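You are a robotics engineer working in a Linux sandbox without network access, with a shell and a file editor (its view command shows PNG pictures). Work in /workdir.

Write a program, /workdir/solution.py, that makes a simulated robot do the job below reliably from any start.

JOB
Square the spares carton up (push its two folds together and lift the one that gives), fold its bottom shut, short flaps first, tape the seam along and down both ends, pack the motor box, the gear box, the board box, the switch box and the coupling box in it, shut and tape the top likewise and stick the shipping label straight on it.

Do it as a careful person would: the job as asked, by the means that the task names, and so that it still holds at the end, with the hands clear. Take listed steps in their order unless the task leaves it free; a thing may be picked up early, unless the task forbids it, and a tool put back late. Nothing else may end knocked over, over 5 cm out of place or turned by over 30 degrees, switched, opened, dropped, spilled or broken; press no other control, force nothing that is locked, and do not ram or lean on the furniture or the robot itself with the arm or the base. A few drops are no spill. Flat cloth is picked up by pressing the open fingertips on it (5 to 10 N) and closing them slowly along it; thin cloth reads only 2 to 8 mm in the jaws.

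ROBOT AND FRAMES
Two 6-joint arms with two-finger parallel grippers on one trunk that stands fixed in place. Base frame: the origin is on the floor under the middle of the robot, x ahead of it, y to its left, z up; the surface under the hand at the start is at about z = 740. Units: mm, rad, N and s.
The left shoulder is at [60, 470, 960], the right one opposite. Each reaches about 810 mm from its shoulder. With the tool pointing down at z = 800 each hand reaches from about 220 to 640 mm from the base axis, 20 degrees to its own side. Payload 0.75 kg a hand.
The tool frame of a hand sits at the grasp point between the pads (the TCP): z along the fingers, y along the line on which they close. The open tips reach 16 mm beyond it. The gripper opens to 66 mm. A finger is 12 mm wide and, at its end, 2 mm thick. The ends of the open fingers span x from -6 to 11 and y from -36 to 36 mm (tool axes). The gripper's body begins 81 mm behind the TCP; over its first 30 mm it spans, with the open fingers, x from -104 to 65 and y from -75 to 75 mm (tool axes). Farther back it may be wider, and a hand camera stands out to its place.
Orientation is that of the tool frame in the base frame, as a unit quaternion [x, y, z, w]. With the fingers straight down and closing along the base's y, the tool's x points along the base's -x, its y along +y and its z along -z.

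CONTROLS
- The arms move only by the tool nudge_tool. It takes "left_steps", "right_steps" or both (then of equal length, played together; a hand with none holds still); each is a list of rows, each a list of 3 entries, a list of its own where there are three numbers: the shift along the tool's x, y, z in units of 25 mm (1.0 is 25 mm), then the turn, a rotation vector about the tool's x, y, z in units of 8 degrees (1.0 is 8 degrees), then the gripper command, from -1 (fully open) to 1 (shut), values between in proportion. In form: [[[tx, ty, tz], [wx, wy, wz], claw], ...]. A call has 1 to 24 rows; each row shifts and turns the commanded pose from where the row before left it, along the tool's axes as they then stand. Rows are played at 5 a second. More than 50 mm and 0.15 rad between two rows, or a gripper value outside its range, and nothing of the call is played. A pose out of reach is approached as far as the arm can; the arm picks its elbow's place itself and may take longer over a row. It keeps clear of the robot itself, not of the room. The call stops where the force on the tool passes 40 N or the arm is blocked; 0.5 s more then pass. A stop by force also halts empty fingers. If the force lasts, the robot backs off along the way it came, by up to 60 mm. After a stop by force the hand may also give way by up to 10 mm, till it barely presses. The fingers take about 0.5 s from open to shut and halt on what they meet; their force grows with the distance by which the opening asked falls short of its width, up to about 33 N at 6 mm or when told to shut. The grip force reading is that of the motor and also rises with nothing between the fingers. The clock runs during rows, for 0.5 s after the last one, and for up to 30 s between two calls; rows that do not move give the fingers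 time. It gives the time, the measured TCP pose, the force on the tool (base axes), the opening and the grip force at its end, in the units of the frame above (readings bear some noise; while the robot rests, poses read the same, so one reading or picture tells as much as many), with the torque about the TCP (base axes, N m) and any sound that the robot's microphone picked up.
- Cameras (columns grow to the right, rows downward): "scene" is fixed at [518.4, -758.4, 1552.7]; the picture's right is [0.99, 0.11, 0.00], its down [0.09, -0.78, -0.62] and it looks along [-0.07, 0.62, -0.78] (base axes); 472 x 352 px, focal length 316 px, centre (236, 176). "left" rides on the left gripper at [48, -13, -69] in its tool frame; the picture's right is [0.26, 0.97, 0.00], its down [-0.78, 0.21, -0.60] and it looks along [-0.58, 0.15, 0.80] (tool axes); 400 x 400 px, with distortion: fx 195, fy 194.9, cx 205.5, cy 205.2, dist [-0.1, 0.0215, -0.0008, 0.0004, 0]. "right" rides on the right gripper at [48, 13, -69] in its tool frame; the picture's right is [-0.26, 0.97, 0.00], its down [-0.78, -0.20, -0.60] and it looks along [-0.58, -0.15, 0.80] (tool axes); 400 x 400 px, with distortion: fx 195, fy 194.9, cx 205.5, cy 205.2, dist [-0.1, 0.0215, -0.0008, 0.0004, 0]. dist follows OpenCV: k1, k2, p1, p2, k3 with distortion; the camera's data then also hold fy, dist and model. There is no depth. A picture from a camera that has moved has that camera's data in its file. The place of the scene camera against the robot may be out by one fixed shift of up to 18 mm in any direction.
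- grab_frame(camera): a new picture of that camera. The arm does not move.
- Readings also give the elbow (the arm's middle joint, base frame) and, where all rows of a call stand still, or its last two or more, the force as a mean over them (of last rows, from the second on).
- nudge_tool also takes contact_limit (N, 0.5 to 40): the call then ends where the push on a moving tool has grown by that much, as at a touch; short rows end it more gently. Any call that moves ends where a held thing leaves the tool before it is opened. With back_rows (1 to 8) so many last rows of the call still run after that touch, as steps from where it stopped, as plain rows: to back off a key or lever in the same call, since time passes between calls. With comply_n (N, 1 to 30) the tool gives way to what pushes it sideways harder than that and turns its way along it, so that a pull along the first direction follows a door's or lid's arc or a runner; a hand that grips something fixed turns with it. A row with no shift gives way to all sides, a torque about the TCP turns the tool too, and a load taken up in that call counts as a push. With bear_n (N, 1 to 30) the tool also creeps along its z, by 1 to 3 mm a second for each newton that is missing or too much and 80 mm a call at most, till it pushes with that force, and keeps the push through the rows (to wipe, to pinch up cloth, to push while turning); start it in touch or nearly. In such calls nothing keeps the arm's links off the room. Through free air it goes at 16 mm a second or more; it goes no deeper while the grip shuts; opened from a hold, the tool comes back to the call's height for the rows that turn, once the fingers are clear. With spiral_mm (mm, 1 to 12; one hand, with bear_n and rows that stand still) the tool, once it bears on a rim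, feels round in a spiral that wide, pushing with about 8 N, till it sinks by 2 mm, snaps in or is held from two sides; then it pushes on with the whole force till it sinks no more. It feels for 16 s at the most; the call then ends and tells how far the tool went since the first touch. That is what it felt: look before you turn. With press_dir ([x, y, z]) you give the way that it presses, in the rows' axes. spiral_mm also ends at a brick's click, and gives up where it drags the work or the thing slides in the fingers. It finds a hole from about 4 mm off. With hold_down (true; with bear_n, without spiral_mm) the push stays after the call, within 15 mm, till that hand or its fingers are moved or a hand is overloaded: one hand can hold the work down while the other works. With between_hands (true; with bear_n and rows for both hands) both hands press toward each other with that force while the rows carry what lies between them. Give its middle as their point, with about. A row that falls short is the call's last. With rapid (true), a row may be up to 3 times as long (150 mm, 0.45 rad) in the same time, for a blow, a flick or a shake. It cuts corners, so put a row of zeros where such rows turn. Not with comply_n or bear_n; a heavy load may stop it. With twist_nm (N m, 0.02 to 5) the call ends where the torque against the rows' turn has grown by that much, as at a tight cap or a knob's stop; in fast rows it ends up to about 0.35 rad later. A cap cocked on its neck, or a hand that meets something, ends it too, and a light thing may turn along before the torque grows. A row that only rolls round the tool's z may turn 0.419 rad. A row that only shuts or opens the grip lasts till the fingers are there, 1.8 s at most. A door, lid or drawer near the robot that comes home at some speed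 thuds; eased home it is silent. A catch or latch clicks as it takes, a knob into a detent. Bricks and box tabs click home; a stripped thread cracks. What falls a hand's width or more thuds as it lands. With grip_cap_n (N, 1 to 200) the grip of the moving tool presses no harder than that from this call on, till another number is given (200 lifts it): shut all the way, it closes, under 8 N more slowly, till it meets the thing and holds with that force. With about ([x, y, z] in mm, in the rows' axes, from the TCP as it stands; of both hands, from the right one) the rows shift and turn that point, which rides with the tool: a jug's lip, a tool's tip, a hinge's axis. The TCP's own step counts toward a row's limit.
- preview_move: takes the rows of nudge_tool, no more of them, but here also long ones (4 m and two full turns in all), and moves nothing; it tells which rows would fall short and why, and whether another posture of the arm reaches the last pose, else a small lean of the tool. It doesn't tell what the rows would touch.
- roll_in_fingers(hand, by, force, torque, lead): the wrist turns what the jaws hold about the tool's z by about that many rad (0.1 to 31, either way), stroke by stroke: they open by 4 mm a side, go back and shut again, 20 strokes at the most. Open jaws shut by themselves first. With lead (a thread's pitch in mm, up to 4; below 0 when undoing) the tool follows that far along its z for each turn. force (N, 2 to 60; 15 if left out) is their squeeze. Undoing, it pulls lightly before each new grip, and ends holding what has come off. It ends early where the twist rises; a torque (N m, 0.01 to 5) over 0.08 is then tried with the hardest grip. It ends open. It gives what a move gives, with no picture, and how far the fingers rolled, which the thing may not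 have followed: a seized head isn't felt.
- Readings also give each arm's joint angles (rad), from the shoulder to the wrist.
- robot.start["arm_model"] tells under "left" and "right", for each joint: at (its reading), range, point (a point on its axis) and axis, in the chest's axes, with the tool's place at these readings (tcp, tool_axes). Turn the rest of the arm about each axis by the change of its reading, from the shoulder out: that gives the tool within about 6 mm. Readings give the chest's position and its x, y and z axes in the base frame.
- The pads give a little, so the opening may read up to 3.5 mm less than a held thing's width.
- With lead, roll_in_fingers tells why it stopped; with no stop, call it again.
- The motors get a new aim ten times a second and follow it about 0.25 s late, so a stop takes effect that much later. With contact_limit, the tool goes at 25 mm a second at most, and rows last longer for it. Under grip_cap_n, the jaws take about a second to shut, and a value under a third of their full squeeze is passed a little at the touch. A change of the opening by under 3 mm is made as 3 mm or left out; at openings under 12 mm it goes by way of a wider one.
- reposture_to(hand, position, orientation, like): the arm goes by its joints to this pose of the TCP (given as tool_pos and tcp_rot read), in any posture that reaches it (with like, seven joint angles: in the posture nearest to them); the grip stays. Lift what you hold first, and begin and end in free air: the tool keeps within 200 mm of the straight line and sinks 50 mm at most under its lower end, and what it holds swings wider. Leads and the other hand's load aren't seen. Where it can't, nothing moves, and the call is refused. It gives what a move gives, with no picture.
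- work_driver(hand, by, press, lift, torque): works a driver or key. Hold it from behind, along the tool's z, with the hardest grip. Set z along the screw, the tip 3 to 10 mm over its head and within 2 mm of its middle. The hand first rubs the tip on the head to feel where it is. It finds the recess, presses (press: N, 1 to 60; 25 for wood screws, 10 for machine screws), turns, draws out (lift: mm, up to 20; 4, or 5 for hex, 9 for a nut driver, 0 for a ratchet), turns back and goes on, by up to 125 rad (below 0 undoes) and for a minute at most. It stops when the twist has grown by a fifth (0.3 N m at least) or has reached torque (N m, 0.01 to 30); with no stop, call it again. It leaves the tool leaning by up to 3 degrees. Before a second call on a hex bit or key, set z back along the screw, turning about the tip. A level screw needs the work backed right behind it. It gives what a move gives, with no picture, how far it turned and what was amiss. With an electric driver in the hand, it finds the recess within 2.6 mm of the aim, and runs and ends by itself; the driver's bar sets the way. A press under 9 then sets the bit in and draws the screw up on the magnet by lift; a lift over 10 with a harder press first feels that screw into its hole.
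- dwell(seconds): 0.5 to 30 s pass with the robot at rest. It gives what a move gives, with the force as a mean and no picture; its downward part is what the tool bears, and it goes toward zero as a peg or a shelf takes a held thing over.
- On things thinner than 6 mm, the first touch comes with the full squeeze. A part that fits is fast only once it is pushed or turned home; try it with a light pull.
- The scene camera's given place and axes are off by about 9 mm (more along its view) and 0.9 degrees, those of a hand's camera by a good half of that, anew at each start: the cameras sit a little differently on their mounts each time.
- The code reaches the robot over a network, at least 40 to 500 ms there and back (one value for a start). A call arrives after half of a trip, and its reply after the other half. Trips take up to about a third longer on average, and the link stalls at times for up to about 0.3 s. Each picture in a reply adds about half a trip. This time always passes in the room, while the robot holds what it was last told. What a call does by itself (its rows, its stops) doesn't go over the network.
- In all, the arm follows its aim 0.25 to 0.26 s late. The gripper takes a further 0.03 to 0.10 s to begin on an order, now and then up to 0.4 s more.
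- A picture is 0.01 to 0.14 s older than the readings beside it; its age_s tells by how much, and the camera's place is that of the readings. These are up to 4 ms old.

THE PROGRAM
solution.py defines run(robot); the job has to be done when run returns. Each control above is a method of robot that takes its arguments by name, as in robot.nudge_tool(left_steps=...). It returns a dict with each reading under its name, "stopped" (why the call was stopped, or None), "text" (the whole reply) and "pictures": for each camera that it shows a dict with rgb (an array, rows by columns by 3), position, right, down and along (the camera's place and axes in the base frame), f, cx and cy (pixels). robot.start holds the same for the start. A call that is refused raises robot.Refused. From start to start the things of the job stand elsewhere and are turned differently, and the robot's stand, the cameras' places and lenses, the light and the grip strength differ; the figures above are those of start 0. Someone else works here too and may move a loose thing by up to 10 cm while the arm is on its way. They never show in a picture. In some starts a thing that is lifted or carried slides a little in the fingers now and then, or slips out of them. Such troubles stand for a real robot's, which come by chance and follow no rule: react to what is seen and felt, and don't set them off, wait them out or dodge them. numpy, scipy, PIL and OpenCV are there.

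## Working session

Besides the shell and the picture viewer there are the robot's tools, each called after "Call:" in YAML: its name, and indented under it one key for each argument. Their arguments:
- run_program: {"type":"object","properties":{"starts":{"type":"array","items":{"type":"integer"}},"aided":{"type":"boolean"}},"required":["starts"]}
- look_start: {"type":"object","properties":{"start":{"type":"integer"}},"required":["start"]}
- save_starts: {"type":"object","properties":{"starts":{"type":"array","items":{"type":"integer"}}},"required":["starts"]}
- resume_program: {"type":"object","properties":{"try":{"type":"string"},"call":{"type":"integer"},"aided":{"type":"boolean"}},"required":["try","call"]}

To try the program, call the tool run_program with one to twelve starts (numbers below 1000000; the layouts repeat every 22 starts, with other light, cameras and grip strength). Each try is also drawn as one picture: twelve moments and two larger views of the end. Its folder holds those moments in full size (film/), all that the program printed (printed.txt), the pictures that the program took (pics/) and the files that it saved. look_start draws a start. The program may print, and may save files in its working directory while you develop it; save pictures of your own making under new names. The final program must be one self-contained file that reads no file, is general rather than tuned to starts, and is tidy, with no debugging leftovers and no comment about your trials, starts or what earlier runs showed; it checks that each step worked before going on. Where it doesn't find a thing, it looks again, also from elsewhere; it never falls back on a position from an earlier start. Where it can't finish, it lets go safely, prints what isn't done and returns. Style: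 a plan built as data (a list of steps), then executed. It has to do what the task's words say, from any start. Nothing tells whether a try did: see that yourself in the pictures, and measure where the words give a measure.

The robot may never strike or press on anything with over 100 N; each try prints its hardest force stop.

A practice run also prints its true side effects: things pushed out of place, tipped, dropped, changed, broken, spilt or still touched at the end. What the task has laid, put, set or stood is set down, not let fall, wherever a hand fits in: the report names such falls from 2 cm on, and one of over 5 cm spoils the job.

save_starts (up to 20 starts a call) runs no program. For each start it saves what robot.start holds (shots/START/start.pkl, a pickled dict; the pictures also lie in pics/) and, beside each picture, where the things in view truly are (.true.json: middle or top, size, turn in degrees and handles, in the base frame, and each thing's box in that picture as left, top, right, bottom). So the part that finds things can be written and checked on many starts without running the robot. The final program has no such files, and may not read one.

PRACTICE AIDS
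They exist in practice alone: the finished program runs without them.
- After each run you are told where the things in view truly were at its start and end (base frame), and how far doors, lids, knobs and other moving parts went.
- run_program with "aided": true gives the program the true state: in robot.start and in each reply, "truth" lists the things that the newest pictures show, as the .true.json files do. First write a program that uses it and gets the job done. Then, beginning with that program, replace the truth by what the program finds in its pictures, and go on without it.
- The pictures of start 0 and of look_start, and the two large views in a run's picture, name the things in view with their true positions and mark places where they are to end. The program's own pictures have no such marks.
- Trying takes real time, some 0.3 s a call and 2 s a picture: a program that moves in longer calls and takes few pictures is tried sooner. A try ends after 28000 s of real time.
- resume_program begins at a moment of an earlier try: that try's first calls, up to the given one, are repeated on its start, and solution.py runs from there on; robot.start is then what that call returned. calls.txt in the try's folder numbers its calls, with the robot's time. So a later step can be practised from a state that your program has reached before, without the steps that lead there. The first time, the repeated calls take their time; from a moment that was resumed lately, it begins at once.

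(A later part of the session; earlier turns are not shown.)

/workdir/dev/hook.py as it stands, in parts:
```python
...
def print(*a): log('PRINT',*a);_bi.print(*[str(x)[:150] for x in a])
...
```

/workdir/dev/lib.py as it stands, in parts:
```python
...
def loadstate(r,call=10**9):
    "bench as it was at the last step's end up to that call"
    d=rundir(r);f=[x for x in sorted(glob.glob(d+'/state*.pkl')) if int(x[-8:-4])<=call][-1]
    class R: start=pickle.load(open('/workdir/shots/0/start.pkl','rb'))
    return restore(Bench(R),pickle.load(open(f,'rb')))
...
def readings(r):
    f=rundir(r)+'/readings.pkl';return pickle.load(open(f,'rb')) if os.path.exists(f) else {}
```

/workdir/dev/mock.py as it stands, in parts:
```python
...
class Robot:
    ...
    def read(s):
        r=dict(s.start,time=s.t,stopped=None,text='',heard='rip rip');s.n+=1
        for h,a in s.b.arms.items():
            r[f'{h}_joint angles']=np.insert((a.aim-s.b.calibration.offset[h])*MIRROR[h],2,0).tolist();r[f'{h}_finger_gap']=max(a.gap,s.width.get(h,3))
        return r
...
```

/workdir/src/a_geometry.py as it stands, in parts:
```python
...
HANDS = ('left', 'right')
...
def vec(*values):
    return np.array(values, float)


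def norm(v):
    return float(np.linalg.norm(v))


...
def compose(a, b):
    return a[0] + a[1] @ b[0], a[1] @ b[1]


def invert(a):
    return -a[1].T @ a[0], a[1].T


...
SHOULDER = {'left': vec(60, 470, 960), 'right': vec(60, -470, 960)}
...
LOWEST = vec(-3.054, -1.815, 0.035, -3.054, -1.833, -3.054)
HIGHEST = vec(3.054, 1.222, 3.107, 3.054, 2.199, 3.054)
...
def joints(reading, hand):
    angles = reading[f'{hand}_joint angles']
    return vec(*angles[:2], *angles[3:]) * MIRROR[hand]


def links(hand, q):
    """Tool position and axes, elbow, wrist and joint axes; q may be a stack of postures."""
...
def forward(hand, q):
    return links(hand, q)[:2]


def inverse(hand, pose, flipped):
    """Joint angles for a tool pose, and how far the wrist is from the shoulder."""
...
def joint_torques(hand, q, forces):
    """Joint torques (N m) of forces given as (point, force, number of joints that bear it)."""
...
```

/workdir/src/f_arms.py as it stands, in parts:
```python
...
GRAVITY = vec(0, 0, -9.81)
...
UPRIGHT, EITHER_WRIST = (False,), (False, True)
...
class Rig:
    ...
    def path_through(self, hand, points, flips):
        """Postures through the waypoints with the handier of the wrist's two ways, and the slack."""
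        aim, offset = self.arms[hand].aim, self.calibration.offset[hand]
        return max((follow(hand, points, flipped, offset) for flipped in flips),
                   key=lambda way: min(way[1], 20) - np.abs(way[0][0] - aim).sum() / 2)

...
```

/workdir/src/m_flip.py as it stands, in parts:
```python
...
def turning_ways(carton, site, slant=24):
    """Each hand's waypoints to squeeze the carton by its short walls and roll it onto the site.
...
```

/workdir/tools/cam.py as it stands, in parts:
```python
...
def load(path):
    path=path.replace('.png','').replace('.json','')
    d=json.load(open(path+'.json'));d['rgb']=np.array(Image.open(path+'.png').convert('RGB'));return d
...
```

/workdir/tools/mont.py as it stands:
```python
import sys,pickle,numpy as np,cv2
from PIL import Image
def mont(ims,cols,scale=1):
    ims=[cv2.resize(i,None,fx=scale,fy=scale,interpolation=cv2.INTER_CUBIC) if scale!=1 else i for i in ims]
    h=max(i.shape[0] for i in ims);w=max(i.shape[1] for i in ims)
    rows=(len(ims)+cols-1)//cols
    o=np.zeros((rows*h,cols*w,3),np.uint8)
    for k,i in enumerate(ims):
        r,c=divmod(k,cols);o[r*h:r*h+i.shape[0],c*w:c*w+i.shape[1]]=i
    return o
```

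```bash
cd /workdir; grep -h -A3 "STOP.*fold_back_flap" runs/10[458]_*/log.txt | grep -v "^--\|PRINT\|back_off\|MARK\|cpu" | cut -c1-150 | sed 's/the held thing left the tool; the commanded pose//'; echo; grep "fold_back_flap:2228 | l" runs/108_start{33,35,36,37,46}/log.txt | cut -c10-130
```

```text
#357 STOP ['fold_back_flap:2108'] stopped in row 17 (left hand): the force on the tool passed its limit at 40 N (t [ 8.1 -8.4  8.8]
#406 STOP ['fold_back_flap:2108'] stopped in row 15 (left hand): the force on the tool passed its limit at 40 N (t [ 5.1 -7.7  3.7]
#338 STOP ['fold_back_flap:2108'] stopped in row 23 (left hand):   [0.6 0.1 0.7]
#367 STOP ['fold_back_flap:2108'] stopped in row 15 (left hand): the force on the tool passed its limit at 40 N (t [ 2.2 -3.3  8.9]
#309 STOP ['fold_back_flap:2108'] stopped in row 16 (left hand): the force on the tool passed its limit at 40 N (t [ 5.4 -5.4  4.4]
#278 STOP ['fold_back_flap:2200'] stopped in row 24 (left hand):   [-3.  10.2  1.5]
#259 STOP ['fold_back_flap:2200'] stopped in row 24 (left hand):   [-1.4  2.7  3.3]
#623 STOP ['fold_back_flap:2200'] stopped in row 24 (left hand):   [-1.4  4.8  3.9]
#294 STOP ['fold_back_flap:2228'] stopped in row 24 (left hand):   [1.8 0.  1.7]
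#295 t609 fold_back_flap:2228 | l lag(28,15,33) r4 g13.7 F(0,0,-6) est(0,-10,-16) rd21
    snap 296:  [370, -269, 878] y-47.0 t90; backB 7; backW 92; frontB -7; leftB 95; leftW 88; rightB 103
#297 t612 fold_back_flap:2228 | l lag(26,17,12) r2 g4.0 F(0,0,-13) est(2,-12,-17) rd22
#279 STOP ['fold_back_flap:2228'] stopped in row 24 (left hand):   [-1.4  4.5  1.2]
#280 t463 fold_back_flap:2228 | l lag(-15,-8,3) r2 g11.5 F(0,0,-6) est(5,-3,-7) rd21
    snap 281:  [374, -258, 876] y-45.0 t90; backB 86; backT 2; backW 92; frontB -5; leftB 89; leftW 88; rightB 103
#282 t465 fold_back_flap:2228 | l lag(-11,-2,-2) r2 g0.0 F(0,0,-13) est(4,-4,-15) rd19
#578 STOP ['fold_back_flap:2228'] stopped in row 24 (left hand):   [ 0.3 -0.6  3. ]
#579 t1024 fold_back_flap:2228 | l lag(-10,-6,5) r1 g11.9 F(0,0,-6) est(4,-3,-9) rd16
    snap 580:  [488, -121, 792] y-47.0 t90; backT -6; backW 92; frontB 90; frontT 87; leftB 90; leftT 90; leftW 88; rightB 90; rightT 97; rightW 88
#581 t1026 fold_back_flap:2228 | l lag(-10,-3,1) r1 g0.0 F(0,0,-13) est(5,-6,-16) rd20
#250 STOP ['fold_back_flap:2228'] stopped in row 24 (left hand):   [ 0.4 -3.6  2.9]
#251 t481 fold_back_flap:2228 | l lag(-13,-6,7) r2 g11.2 F(0,0,-6) est(5,-4,-9) rd20
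    snap 252:  [362, -271, 876] y-43.0 t90; backB 84; backT 2; frontB -7; leftB 89; leftW 88; rightB 98; rightW 88
#253 t484 fold_back_flap:2228 | l lag(-7,0,0) r2 g0.0 F(0,0,-13) est(5,-7,-15) rd23
#251 STOP ['fold_back_flap:2228'] stopped in row 24 (left hand):   [-2.   3.3  2.3]
#252 t482 fold_back_flap:2228 | l lag(-13,-5,4) r1 g11.2 F(0,0,-6) est(4,-4,-8) rd20
    snap 253:  [354, -254, 876] y-48.0 t90; backB 85; backT 2; backW 92; frontB -6; leftB 89; leftW 88; rightB 104; rightW 88
#254 t485 fold_back_flap:2228 | l lag(-9,0,-1) r1 g0.0 F(0,0,-13) est(5,-6,-15) rd21

start33/log.txt:#251 t481 fold_back_flap:2228 | l lag(-13,-6,7) r2 g11.2 F(0,0,-6) est(5,-4,-9) rd20
start33/log.txt:#253 t484 fold_back_flap:2228 | l lag(-7,0,0) r2 g0.0 F(0,0,-13) est(5,-7,-15) rd23
start35/log.txt:#252 t482 fold_back_flap:2228 | l lag(-13,-5,4) r1 g11.2 F(0,0,-6) est(4,-4,-8) rd20
start35/log.txt:#254 t485 fold_back_flap:2228 | l lag(-9,0,-1) r1 g0.0 F(0,0,-13) est(5,-6,-15) rd21
start35/log.txt:#555 t1025 fold_back_flap:2228 | l lag(0,-3,4) r2 g28.6 F(-7,-4,-10) est(-11,3,-9) rd15
start35/log.txt:#557 t1031 fold_back_flap:2228 | l lag(-5,-2,3) r1 g11.4 F(0,0,-6) est(4,-5,-8) rd19
start35/log.txt:#559 t1034 fold_back_flap:2228 | l lag(-6,-2,1) r1 g0.0 F(0,0,-13) est(5,-6,-15) rd19
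start36/log.txt:#233 t426 fold_back_flap:2228 | l lag(11,6,0) r1 g28.2 F(-6,-5,-10) est(-13,1,-9) rd15
start36/log.txt:#235 t432 fold_back_flap:2228 | l lag(-4,-1,0) r1 g11.7 F(0,0,-6) est(2,-3,-7) rd14
start36/log.txt:#237 t434 fold_back_flap:2228 | l lag(-8,1,0) r1 g0.0 F(0,0,-13) est(4,-5,-16) rd21
start36/log.txt:#532 t922 fold_back_flap:2228 | l lag(4,-2,3) r1 g27.6 F(-7,-4,-10) est(-11,1,-8) rd15
start36/log.txt:#534 t927 fold_back_flap:2228 | l lag(-3,-1,2) r0 g11.1 F(0,0,-6) est(3,-4,-7) rd18
start36/log.txt:#536 t930 fold_back_flap:2228 | l lag(-2,2,2) r1 g0.0 F(0,0,-13) est(4,-7,-16) rd20
start37/log.txt:#286 t574 fold_back_flap:2228 | l lag(9,4,0) r1 g30.0 F(-7,-4,-10) est(-9,-3,-9) rd16
start37/log.txt:#288 t580 fold_back_flap:2228 | l lag(-11,-5,-2) r1 g11.3 F(0,0,-6) est(4,-3,-6) rd18
start37/log.txt:#290 t583 fold_back_flap:2228 | l lag(-8,-2,-3) r1 g0.0 F(0,0,-13) est(3,-2,-13) rd24
start37/log.txt:#579 t1125 fold_back_flap:2228 | l lag(6,1,2) r1 g28.9 F(-7,-4,-10) est(-13,3,-10) rd18
start37/log.txt:#581 t1131 fold_back_flap:2228 | l lag(-4,-2,0) r1 g11.7 F(0,0,-6) est(1,-2,-6) rd14
start37/log.txt:#583 t1135 fold_back_flap:2228 | l lag(-3,2,-1) r1 g0.0 F(0,0,-13) est(3,-5,-15) rd19
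start46/log.txt:#256 t440 fold_back_flap:2228 | l lag(11,5,0) r0 g30.6 F(-6,-5,-10) est(-11,-1,-9) rd15
start46/log.txt:#258 t446 fold_back_flap:2228 | l lag(-3,0,-1) r1 g11.5 F(0,0,-6) est(2,-3,-6) rd19
start46/log.txt:#260 t448 fold_back_flap:2228 | l lag(-1,1,-1) r1 g0.0 F(0,0,-13) est(3,-4,-13) rd23
start46/log.txt:#554 t927 fold_back_flap:2228 | l lag(5,-1,3) r1 g29.0 F(-7,-4,-10) est(-11,1,-9) rd18
start46/log.txt:#556 t932 fold_back_flap:2228 | l lag(-10,-5,1) r1 g11.7 F(0,0,-6) est(4,-4,-8) rd17
start46/log.txt:#558 t935 fold_back_flap:2228 | l lag(-5,-1,1) r1 g0.0 F(0,0,-13) est(4,-6,-15) rd21
```

```bash
cd /workdir; cat > /tmp/d2.py <<'EOF'
exec(open('/workdir/dev/lib.py').read())
np.set_printoptions(precision=1,suppress=True,linewidth=200)
def sagof(hand,q):
    position, axes, elbow, wrist, _ = links(hand, q)
    own = joint_torques(hand, q, [(0.3 * SHOULDER[hand] + 0.7 * elbow, 0.8 * GRAVITY, 2),((elbow + wrist) / 2, 0.75 * GRAVITY, 3), (wrist + axes[:, 2] * 75, 0.85 * GRAVITY, 6)])
    return own * vec(0, 0.0028, 0.0027, 0.017, 0.004, 0)
for run,stop in (('108_start31',578),('108_start25',294),('108_start33',250),('108_start35',251),('108_start28',279)):
    R=pickle.load(open(f'runs/{run}/readings.pkl','rb'));M=pickle.load(open(f'runs/{run}/moves.pkl','rb'))
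    for hand in HANDS:
        qs=joints(R[stop],hand);meas=forward(hand,qs)
        mine=meas if hand=='left' else [m for m in M if m['hand']==hand and m['n']<stop][-1]['command']
        k=0
        for m in M:
            if m['hand']==hand and m['n']>stop:
                if m['control']!='nudge_tool': break
                if norm(m['force'])==0 and len(m['where']) and not m['where'][0].startswith('fold_front'):
                    obs=m['after']+m['offset']-m['aim']+m['bias'];fl=m['aim'][4]<0;out=[]
                    for H in (meas,forward(hand,qs-sagof(hand,qs))):
                        T=compose(H,compose(invert(mine),m['command']));out.append((obs-(inverse(hand,T,fl)[0]-inverse(hand,m['command'],fl)[0]))*1000)
                    print(run,hand,m['n'],m['where'][0],'resid H0',out[0],'H1',out[1]);k+=1
                    if k==2: break
EOF
python /tmp/d2.py
```

```text
108_start31 left 645 back_off:2892 resid H0 [ -1.4 -17.7 -10.1 -12.6   1.6  10.2] H1 [ -0.2  11.1  -6.7 -24.4   4.2  17. ]
108_start31 right 583 fold_back_flap:2231 resid H0 [ -1.8 -13.    2.    4.8  -5.6  -3.6] H1 [-1.1 10.2  9.2 -2.1 -6.6 -3.2]
108_start31 right 585 fold_back_flap:2232 resid H0 [ -0.6 -20.5  -3.3   2.   -2.   -3. ] H1 [ 1.4  2.9  2.9 -5.5 -2.3 -2.3]
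108_start25 left 306 back_off:2892 resid H0 [  3.1 -24.6  -4.1   3.   -7.8  -1.7] H1 [ 1.9  5.2 -0.5  6.1 -3.2 -5. ]
108_start25 right 299 fold_back_flap:2234 resid H0 [ -2.8 -19.9   1.4   9.5  -4.6   0.6] H1 [-0.9  0.1  7.2  0.7 -6.   2.1]
108_start25 right 303 travel:1266 resid H0 [  5.3 -17.7  -1.6   2.6  -7.5   4.7] H1 [ 4.6  3.1  0.3  0.2 -1.8  5.5]
108_start33 left 297 tape_seam:2434 resid H0 [ -7.3 -29.6  15.5 -11.1 -12.6  -0.6] H1 [ -6.5  -0.2  21.6 -18.3 -10.2   0.4]
108_start33 left 298 tape_seam:2436 resid H0 [  5.7 -17.1  -0.8 -44.4   5.1  35.7] H1 [  3.8  11.6   5.2 -28.    3.7  22.2]
108_start33 right 255 fold_back_flap:2234 resid H0 [  0.1 -20.2  -2.    7.7  -6.2  -0.9] H1 [ 1.9  0.1  4.1 -0.8 -7.6  0.3]
108_start33 right 259 travel:1266 resid H0 [ -0.6 -16.7  -4.1   5.5  -2.5  -3.5] H1 [-0.7  4.8 -2.1  2.8  2.3 -2.4]
108_start35 left 301 tape_seam:2434 resid H0 [ -6.2 -26.1   9.   -2.   -8.9  -2.9] H1 [-5.8  2.3 15.4 -6.9 -6.3 -2.6]
108_start35 left 302 tape_seam:2436 resid H0 [  1.9 -17.    2.9 -30.    2.7  27.1] H1 [ -0.4   9.6  11.2 -16.9  -1.2  19. ]
108_start35 right 256 fold_back_flap:2234 resid H0 [  0.2 -18.1   7.3   7.3  -6.9  -9.1] H1 [ 2.   1.2 13.  -1.1 -8.3 -7.7]
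108_start35 right 260 travel:1266 resid H0 [ 14.5 -12.2  -1.   -4.4 -14.8   7.2] H1 [11.2  7.3  1.3 -3.1 -7.2  5.3]
108_start28 left 290 let_go:2209 resid H0 [ -3.7  -7.   14.6  -3.1 -11.1  15. ] H1 [-3.9 19.8 19.3  0.4 -5.2 12.6]
108_start28 left 292 fold_left_flap:2216 resid H0 [  3.4  -5.   16.   -8.9 -15.9  18. ] H1 [  4.5  20.6  22.2 -19.3 -10.9  26.8]
108_start28 right 284 fold_right_flap:2200 resid H0 [ 464.5 -330.   485.3 -775.5 -880.4 1751.1] H1 [ 465.8 -305.5  492.2 -783.  -879.2 1752.7]
108_start28 right 285 travel:1266 resid H0 [ 189.9 -901.9 1366.8  427.7 -808.4 1508.7] H1 [ 191.7 -873.2 1366.8  416.3 -804.1 1505.1]
```

```bash
cd /workdir; cat > /tmp/d3.py <<'EOF'
exec(open('/workdir/dev/lib.py').read())
np.set_printoptions(precision=3,suppress=True,linewidth=200)
R=pickle.load(open('runs/108_start33/readings.pkl','rb'))
for n in (364,365,366): t=R[n]['text'].split('\n');print(n,[l for l in t if l.startswith(('left_tool','left_joint'))],t[-2:] if n>364 else '')
print(LOWEST,HIGHEST)
b=loadstate('108_start33',361);print(b.calibration.offset,b.site)
see=b.carton
for hand,way in turning_ways(b.carton,b.site,24).items():
    p,s=b.path_through(hand,way,EITHER_WRIST);print(hand,s,p[0],p[0]-b.calibration.offset[hand],inverse(hand,way[0],p[0][4]<0)[1])
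R=pickle.load(open('runs/108_start28/readings.pkl','rb'))
for n,r in R.items():
    if 'out of reach' in r.get('text',''): t=r['text'].split('\n');print(n,[l for l in t if 'joint ang' in l],t[-1])
EOF
python /tmp/d3.py;  f(){ awk "/== $2/{n++} n>=${4:-1}" runs/108_start$1/log.txt | cut -c1-$3; }; f 28 "square the" 210 1 | grep -v "MARK\|cpu" | head -52
```

```text
364 ['left_tool_pos: [422.6, -18.4, 1033.3]', 'left_joint angles: [0.972, 0.321, 0.0, 1.733, 0.525, -0.248, 1.607]'] 
365 ['left_tool_pos: [289.0, -105.4, 859.2]', 'left_joint angles: [1.372, 0.829, 0.0, 1.656, 0.756, -0.937, 2.405]'] ['chest position: [0.1, 0.0, 960.0]', 'chest axes: [[1.0, 0.0, 0.0], [0.0, 1.0, 0.0], [0.0, 0.0, 1.0]]']
366 ['left_tool_pos: [278.7, -101.8, 878.6]', 'left_joint angles: [1.391, 0.775, 0.0, 1.7, 0.766, -0.955, 2.407]'] ['chest position: [0.1, 0.0, 960.0]', 'chest axes: [[1.0, 0.0, 0.0], [0.0, 1.0, 0.0], [0.0, 0.0, 1.0]]']
[-3.054 -1.815  0.035 -3.054 -1.833 -3.054] [3.054 1.222 3.107 3.054 2.199 3.054]
{'left': array([ 0.018, -0.008,  0.   , -0.039, -0.007, -0.031]), 'right': array([ 0.005, -0.003, -0.   , -0.005, -0.036, -0.02 ])} [ 459.264 -205.134  123.835]
left 49.27067557981207 [-1.349  0.845  1.656 -0.794 -0.941 -2.433] [-1.367  0.854  1.656 -0.756 -0.934 -2.402] 451.7883091188467
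right 6.402782864301232 [-0.085  1.157  0.916  1.204  1.905 -2.169] [-0.089  1.16   0.916  1.209  1.941 -2.15 ] 567.2279628462995
189 ['left_joint angles: [0.079, -0.475, 0.0, 1.915, 0.091, 1.192, 0.052]', 'right_joint angles: [0.312, 0.169, 0.0, 2.655, -0.044, 0.325, -1.667]'] chest axes: [[1.0, 0.0, 0.0], [0.0, 1.0, 0.0], [0.0, 0.0, 1.0]]
== square the carton and stand it up () call 185 t310
  #186 see [ 367.5 -269.4  112.1    2. ] -> [ 366.5 -270.5  112.6   -5.5] front [ 366.5 -270.5  742. ] | truth  [367, -274, 742] y-68.0 t0; backW 178
  #188 see [ 366.5 -270.5  112.6    2. ] -> [ 366.2 -270.   112.5   -7.3] front [ 366.2 -270.   742. ] | truth  [367, -274, 742] y-68.0 t0; backW 178; leftW 2
#189 STOP ['slide_carton:1935', 'square_carton:1943', 'erect_carton:2010'] a pose was out of reach [ 1.6 -0.3  4.3]
PRINT trouble in "square the carton and stand it up": a pose was out of reach
#190 t338 back_off:2892 | r lag(2,2,-1) r1 g30.0 F(0,0,0) est(-2,-2,6) rd6
  #193 see [ 366.2 -270.   112.5    2. ] -> [ 367.2 -269.7  112.2   -7.2] front [ 367.2 -269.7  742. ] | truth  [367, -274, 742] y-68.0 t0; backW 178; leftW 2
  #195 see [ 367.2 -269.7  112.2    2. ] -> [ 366.3 -269.9  112.5   -4.2] front [ 366.3 -269.9  742. ] | truth  [367, -274, 742] y-68.0 t0; backW 178; leftW 2
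#196 t356 slide_carton:1935 | r lag(1,1,-1) r0 g0.0 F(0,0,0) est(-1,-1,2) rd5
  #197 see [ 478.3 -224.3  112.2    2. ] -> [ 474.7 -227.6  112.6    0.6] front [ 474.7 -227.6  742. ] | truth  [475, -232, 742] y-68.0 t0; backW 178; leftW 2
  #200 see [ 474.7 -227.6  112.6    2. ] -> [ 474.3 -227.9  112.7   -7.4] front [ 474.3 -227.9  742. ] | truth  [475, -232, 742] y-68.0 t0; backW 178; leftW 2
#201 t367 go:1954 | l lag(-6,-2,1) r1 g0.0 F(0,0,0) est(2,-1,-2) rd11 | r lag(0,-1,1) r0 g22.1 F(0,0,0) est(1,0,0) rd5
#202 t372 go:1954 | l lag(-2,0,0) r0 g0.0 F(3,-8,-3) est(4,-8,-4) rd12 | r lag(-5,0,5) r1 g19.3 F(-7,17,0) est(-2,17,-5) rd22
#203 t375 go:1954 | l lag(-2,0,0) r0 g0.0 F(2,-4,-3) est(3,-5,-4) rd11 | r lag(-2,-3,7) r1 g21.0 F(-3,7,0) est(1,8,-5) rd16
#204 t380 go:1954 | l lag(-2,0,-1) r1 g0.0 F(0,-1,-1) est(3,-5,-2) rd12 | r lag(1,-3,7) r1 g21.8 F(-1,1,-4) est(1,3,-8) rd12
#205 t382 square_carton:1966 | l lag(0,0,-1) r1 g0.0 F(0,0,0) est(3,-5,-1) rd13
#206 t384 square_carton:1967 | l lag(-2,0,0) r0 g0.0 F(0,0,0) est(-1,2,0) rd13
  #207 see [ 474.3 -227.9  112.7   90. ] -> [ 474.4 -227.3  112.9   77.9] front [ 474.4 -227.3  742. ] | truth  [475, -233, 742] y-68.0 t0; backW 84; leftW 96; rightW 96
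PRINT trouble in "square the carton and stand it up": out of the left arm's reach
#209 t391 back_off:2892 | r lag(1,1,3) r0 g30.2 F(0,0,0) est(0,0,-1) rd12
  #211 see [ 474.4 -227.3  112.9   30. ] -> [ 454.7 -198.2  112.6   39.6] front [ 454.7 -198.2  742. ] | truth  [460, -198, 742] y-68.0 t0
  #214 see [ 454.7 -198.2  112.6   39.6] -> [ 459.5 -196.3  112.    39.4] front [ 459.5 -196.3  742. ] | truth  [460, -198, 742] y-68.0 t0; backW 142; leftW 38
#215 t404 go:1954 | l lag(2,1,1) r0 g0.0 F(0,0,0) est(0,0,-1) rd13 | r lag(0,2,0) r0 g0.0 F(0,0,0) est(0,0,0) rd3
#216 t408 go:1954 | l lag(2,4,-1) r1 g0.0 F(1,-3,-3) est(4,-9,-5) rd16 | r lag(1,1,7) r0 g0.0 F(-3,6,0) est(-1,6,-4) rd9
#217 t409 go:1954 | l lag(2,4,-1) r1 g0.0 F(1,-3,-3) est(4,-9,-5) rd17 | r lag(1,1,8) r0 g0.0 F(-3,6,0) est(0,6,-5) rd9
#218 t414 go:1954 | l lag(3,3,0) r0 g0.0 F(0,-1,-1) est(2,-4,-3) rd2 | r lag(2,-7,2) r1 g0.0 F(0,1,-4) est(-1,3,-5) rd12
#219 t415 square_carton:1966 | l lag(1,1,-2) r0 g0.0 F(0,0,0) est(1,-3,0) rd12
#220 t417 square_carton:1967 | l lag(-1,0,-1) r0 g0.0 F(0,0,0) est(-2,4,1) rd12
  #221 see [ 459.5 -196.3  112.    90. ] -> [ 458.3 -190.9  112.6   75.6] front [ 458.3 -190.9  742. ] | truth  [460, -196, 742] y-68.0 t0; backW 84; leftW 96; rightW 96
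#224 t426 pinch_flap:1973 stand_carton:1983 | l lag(-48,-17,7) r4 g65.5 F(0,0,0) est(9,-3,-5) rd23
#225 t427 grip:1175 pinch_flap:1974 | l lag(5,3,2) r0 g0.0 F(0,0,0) est(-1,1,-2) rd15
PRINT trouble in "square the carton and stand it up": the fingers did not get the flap
#226 t430 back_off:2892 | l lag(-1,-1,-1) r1 g30.0 F(0,0,0) est(-1,2,-1) rd19
#228 t438 back_off:2892 | r lag(0,2,1) r0 g30.0 F(0,0,0) est(1,0,0) rd3
  #230 see [ 458.3 -190.9  112.6   30. ] -> [ 438.8 -128.9  109.8   45.2] front [ 438.8 -128.9  742. ] | truth  [445, -127, 742] y-71.0 t0
  #236 see [ 438.8 -128.9  109.8   45.2] -> [ 442.3 -120.   109.9   41.1] front [ 442.3 -120.   742. ] | truth  [445, -127, 742] y-71.0 t0; backB 6; backW 137; leftW 43; rightB -3; rightW 43
#237 t452 go:1954 | l lag(-1,-1,0) r0 g0.0 F(0,0,0) est(-4,7,2) rd4 | r lag(-2,3,2) r1 g0.0 F(0,0,0) est(2,0,-2) rd4
#238 t456 go:1954 | l lag(-2,2,-1) r0 g0.0 F(1,-3,-3) est(2,-4,-4) rd19 | r lag(0,-1,2) r0 g0.0 F(-2,6,0) est(-1,6,-1) rd12
#239 t457 go:1954 | l lag(-2,1,-1) r0 g0.0 F(1,-3,-3) est(2,-3,-4) rd18 | r lag(0,-1,2) r0 g0.0 F(-2,6,0) est(-1,6,-1) rd12
#240 t462 go:1954 | l lag(-1,1,0) r0 g0.0 F(0,-1,-1) est(-3,4,1) rd7 | r lag(3,-10,-3) r1 g0.0 F(0,1,-4) est(0,4,-3) rd13
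#241 t463 square_carton:1966 | l lag(1,2,0) r0 g0.0 F(0,0,0) est(1,-2,-2) rd12
#242 t465 square_carton:1967 | l lag(-1,0,-2) r0 g0.0 F(0,0,0) est(-11,16,3) rd10
  #243 see [ 442.3 -120.   109.9   90. ] -> [ 439.6 -119.4  109.8   97.3] front [ 439.6 -119.4  742. ] | truth  [442, -122, 742] y-71.0 t0; backB 6; backW 82; leftW 98; rightW 98
#246 t478 pinch_flap:1973 stand_carton:1983 | l lag(1,2,-2) r0 g65.8 F(0,0,0) est(0,-1,0) rd10
#247 t480 grip:1175 pinch_flap:1974 | l lag(1,2,-5) r0 g2.5 F(0,0,0) est(0,0,0) rd10
#248 t480 stand_carton:1984 | r lag(1,-1,1) r0 g0.0 F(0,0,0) est(2,1,0) rd5
#249 t482 stand_carton:1985 | r lag(1,-1,2) r0 g0.0 F(0,0,0) est(1,1,0) rd4
#251 t491 stand_carton:1987 | l lag(1,4,-2) r1 g2.5 F(0,0,0) est(-1,0,-2) rd4
#252 t492 stand_carton:1987 | l lag(-1,4,-5) r1 g2.5 F(0,0,0) est(0,0,-1) rd16
#253 t493 stand_carton:1988 | l lag(1,3,0) r1 g2.5 F(0,0,-2) est(0,0,-3) rd12
#254 t495 let_go:2209 | l lag(-1,3,-3) r0 g66.1 F(0,0,0) est(-1,1,-1) rd13
    snap 255:  [338, -167, 876] y-51.0 t90; backB 4; backW 120; leftW 60; rightW 60
```

```bash
cd /workdir; python - <<'EOF'
import pickle
for run,n in (('108_start33',365),('108_start33',366),('108_start28',189)):
    R=pickle.load(open(f'runs/{run}/readings.pkl','rb'));print([l for l in R[n]['text'].split('\n') if 'reach' in l],R[n]['stopped'])
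EOF
f(){ awk "/== $2/{n++} n>=${4:-1}" runs/108_start$1/log.txt | cut -c1-$3; }; f 28 "fold the bottom" 200 1 | grep -v "MARK\|cpu" | sed -n '1,3p;16,62p'
```

```text
["left hand out of reach, approached as far as the arm can: row 9 (row 9: the arm would meet the robot's body; short by 17.0 mm and 0.035 rad)"] None
["left hand out of reach, approached as far as the arm can: row 4 (row 4: the arm would meet the robot's body; short by 11.0 mm and 0.0 rad)"] None
["right hand out of reach, approached as far as the arm can: row 5 (row 5: the arm would meet the robot's body; short by 3.0 mm and 0.0 rad)"] None
== fold the bottom shut () call 268 t518
  #269 see [ 427.9 -151.9  130.7   57.5] -> [ 427.9 -151.9  130.7   57.6] front [ 342.3 -165.4  877.5] | truth  [345, -167, 876] y-51.0 t90; backB -7; backW 122; frontB -7; leftW 58; rightW 58
  #273 see [ 427.9 -151.9  130.7   57.6] -> [ 428.  -152.1  130.7   57.4] front [ 342.3 -165.3  877.5] | truth  [345, -167, 876] y-51.0 t90; backB -7; backW 122; frontB -7; leftW 58; rightW 58
#287 t564 grip:1175 pinch_flap:1974 | r lag(-3,0,-2) r1 g2.5 F(0,0,0) est(1,0,1) rd6
#288 t565 fold_right_flap:2204 | r lag(-3,0,-2) r1 g2.5 F(0,0,-8) est(1,0,-7) rd16
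    snap 289:  [373, -252, 876] y-49.0 t90; backB -8; backW 94; frontB -6; leftW 86; rightB 72; rightW 86
== fold the bottom shut () call 289 t565
#290 t567 let_go:2209 | l lag(-3,0,0) r1 g44.2 F(0,0,0) est(0,1,-1) rd14
  #291 see [ 447.7 -195.6  130.7   90. ] -> [ 440.6 -194.4  131.7   84.2] front [ 370.3 -245.7  877.5] | truth  [374, -251, 876] y-49.0 t90; backB -8; backT 2; backW 94; frontB -7; leftW 86; rightB 72
#292 t569 fold_left_flap:2216 | l lag(-1,2,-2) r1 g66.1 F(0,0,0) est(-2,2,-1) rd5
#293 t574 fold_left_flap:2217 | l lag(5,5,-1) r1 g65.8 F(0,-1,-3) est(-2,0,-4) rd14
    snap 294:  [374, -251, 876] y-49.0 t90; backB -7; backW 94; frontB -7; leftB 61; leftW 86; rightB 72; rightW 86
== fold the bottom shut () call 294 t574
#295 t576 let_go:2209 | r lag(-1,0,0) r0 g65.5 F(0,0,0) est(0,0,-1) rd5
    snap 296:  [373, -251, 876] y-49.0 t90; backB -7; backW 94; frontB -7; leftB 61; leftW 86; rightB 72; rightW 86
#298 t582 fold_back_flap:2227 | r lag(1,2,11) r2 g37.0 F(0,0,-6) est(0,0,-12) rd21
    snap 299:  [379, -247, 876] y-50.0 t90; backB -7; backT 5; backW 93; frontB -7; frontT -3; leftB 63; leftW 87; rightB 78; rightW 87
#300 t588 fold_back_flap:2228 | l lag(11,6,1) r1 g29.1 F(-6,-5,-10) est(-10,-3,-10) rd30
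    snap 301:  [375, -251, 876] y-50.0 t90; backB 60; backW 92; frontB -6; leftB 107; leftW 88; rightB 106; rightW 88
#302 t594 fold_back_flap:2228 | l lag(-21,-8,-12) r2 g11.8 F(0,0,-6) est(2,3,-5) rd20
    snap 303:  [384, -244, 876] y-53.0 t90; backB 86; backT 5; backW 90; frontB -7; frontT -3; leftB 95; leftW 90; rightB 109; rightW 90
#304 t596 fold_back_flap:2228 | l lag(-23,-6,-19) r3 g0.0 F(0,0,-13) est(3,1,-10) rd20
    snap 305:  [389, -240, 876] y-55.0 t90; backB 66; backT 6; backW 88; frontB -7; frontT -4; leftB 102; leftW 92; rightB 109; rightW 92
#306 t599 fold_back_flap:2234 | r lag(0,1,0) r0 g60.2 F(0,0,0) est(-1,0,0) rd12
    snap 307:  [387, -218, 876] y-56.0 t90; backB 56; backT 4; backW 92; frontB -6; leftB 112; leftW 88; rightB 89; rightW 88
  #308 see [ 446.  -201.1  131.7   90. ] -> [ 456.3 -167.3  123.8   90. ] front [ 384.  -215.7  877.5] | truth  [387, -217, 876] y-56.0 t90; backB 56; backT 4; backW 92; frontB -6; leftB 112; leftW 88
    snap 309:  [387, -217, 877] y-56.0 t90; backB 56; backT 5; backW 92; frontB -6; leftB 112; leftW 88; rightB 89; rightW 88
== fold the bottom shut () call 309 t599
#311 t604 fold_front_flap:2245 | r lag(-3,2,1) r0 g0.0 F(0,0,0) est(0,-1,0) rd4
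#312 t609 fold_front_flap:2246 | l lag(-17,5,-38) r5 g0.0 F(-1,-1,-13) est(2,-1,-6) rd8 | r lag(-4,0,-9) r1 g0.0 F(0,0,-4) est(0,-1,1) rd3
#313 t611 fold_front_flap:2246 | l lag(-14,8,-39) r5 g0.0 F(0,0,-13) est(2,-1,-6) rd10 | r lag(-2,1,-2) r1 g0.0 F(0,0,-11) est(0,0,-9) rd17
#314 t612 fold_front_flap:2254 | r lag(-2,1,-2) r1 g0.0 F(0,0,-5) est(0,0,-2) rd9
#315 t614 fold_front_flap:2255 | l lag(9,20,-32) r5 g59.6 F(0,0,-15) est(-1,-4,-10) rd14
#316 t615 fold_front_flap:2256 | r lag(-3,0,-7) r2 g0.0 F(0,0,0) est(2,1,5) rd10
#317 t616 fold_front_flap:2257 | r lag(-5,0,-9) r1 g0.0 F(0,0,0) est(0,-1,3) rd7
  #318 see [ 456.3 -167.3  123.8   90. ] -> [ 518.2 -105.7  136.6   90.2] front [ 458.4 -168.9  877.5] | truth  [453, -182, 877] y-42.0 t88; backB 45; backT 3; backW 92; frontB -3; frontT 4; leftB 124
    snap 319:  [433, -191, 880] y-48.0 t88; backB 46; backT 3; backW 92; frontB -4; frontT 10; leftB 127; leftW 88; rightB 89; rightW 88
== take the tape gun () call 319 t616
#322 t624 take_gun:2375 | r lag(-5,-2,-1) r1 g53.8 F(0,0,0) est(1,1,-1) rd7
#323 t625 settle:1187 take_gun:2376 | r lag(0,-1,-1) r0 g53.8 F(0,0,0) est(-2,2,0) rd8
#324 t626 grip:1175 take_gun:2377 | r lag(0,-2,0) r0 g21.8 F(0,0,0) est(-2,2,1) rd6
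#325 t629 take_gun:2381 | r lag(0,-1,-1) r0 g21.8 F(0,0,3) est(0,0,3) rd13
#326 t631 take_gun:2383 | r lag(-1,1,0) r0 g21.8 F(0,0,0) est(2,0,-1) rd14
    snap 328:  [423, -197, 881] y-53.0 t88; backB 46; backT 3; backW 90; frontB -25; frontT 9; leftB 128; leftW 90; rightB 86; rightW 90
== tape the bottom () call 328 t631
PRINT trouble in "tape the bottom": out of the right arm's reach
#329 t634 back_off:2892 | l lag(-2,-1,-1) r0 g60.2 F(0,0,0) est(-1,2,0) rd15
   RIPS 0 aside 0.0 grip [-46.9  -1.1 -10.2  50.2  -0.4]
    snap 331:  [448, -186, 876] y-47.0 t90
#332 t640 give_up:2903 | r lag(-1,-1,1) r0 g21.8 F(0,0,0) est(2,0,0) rd12
```

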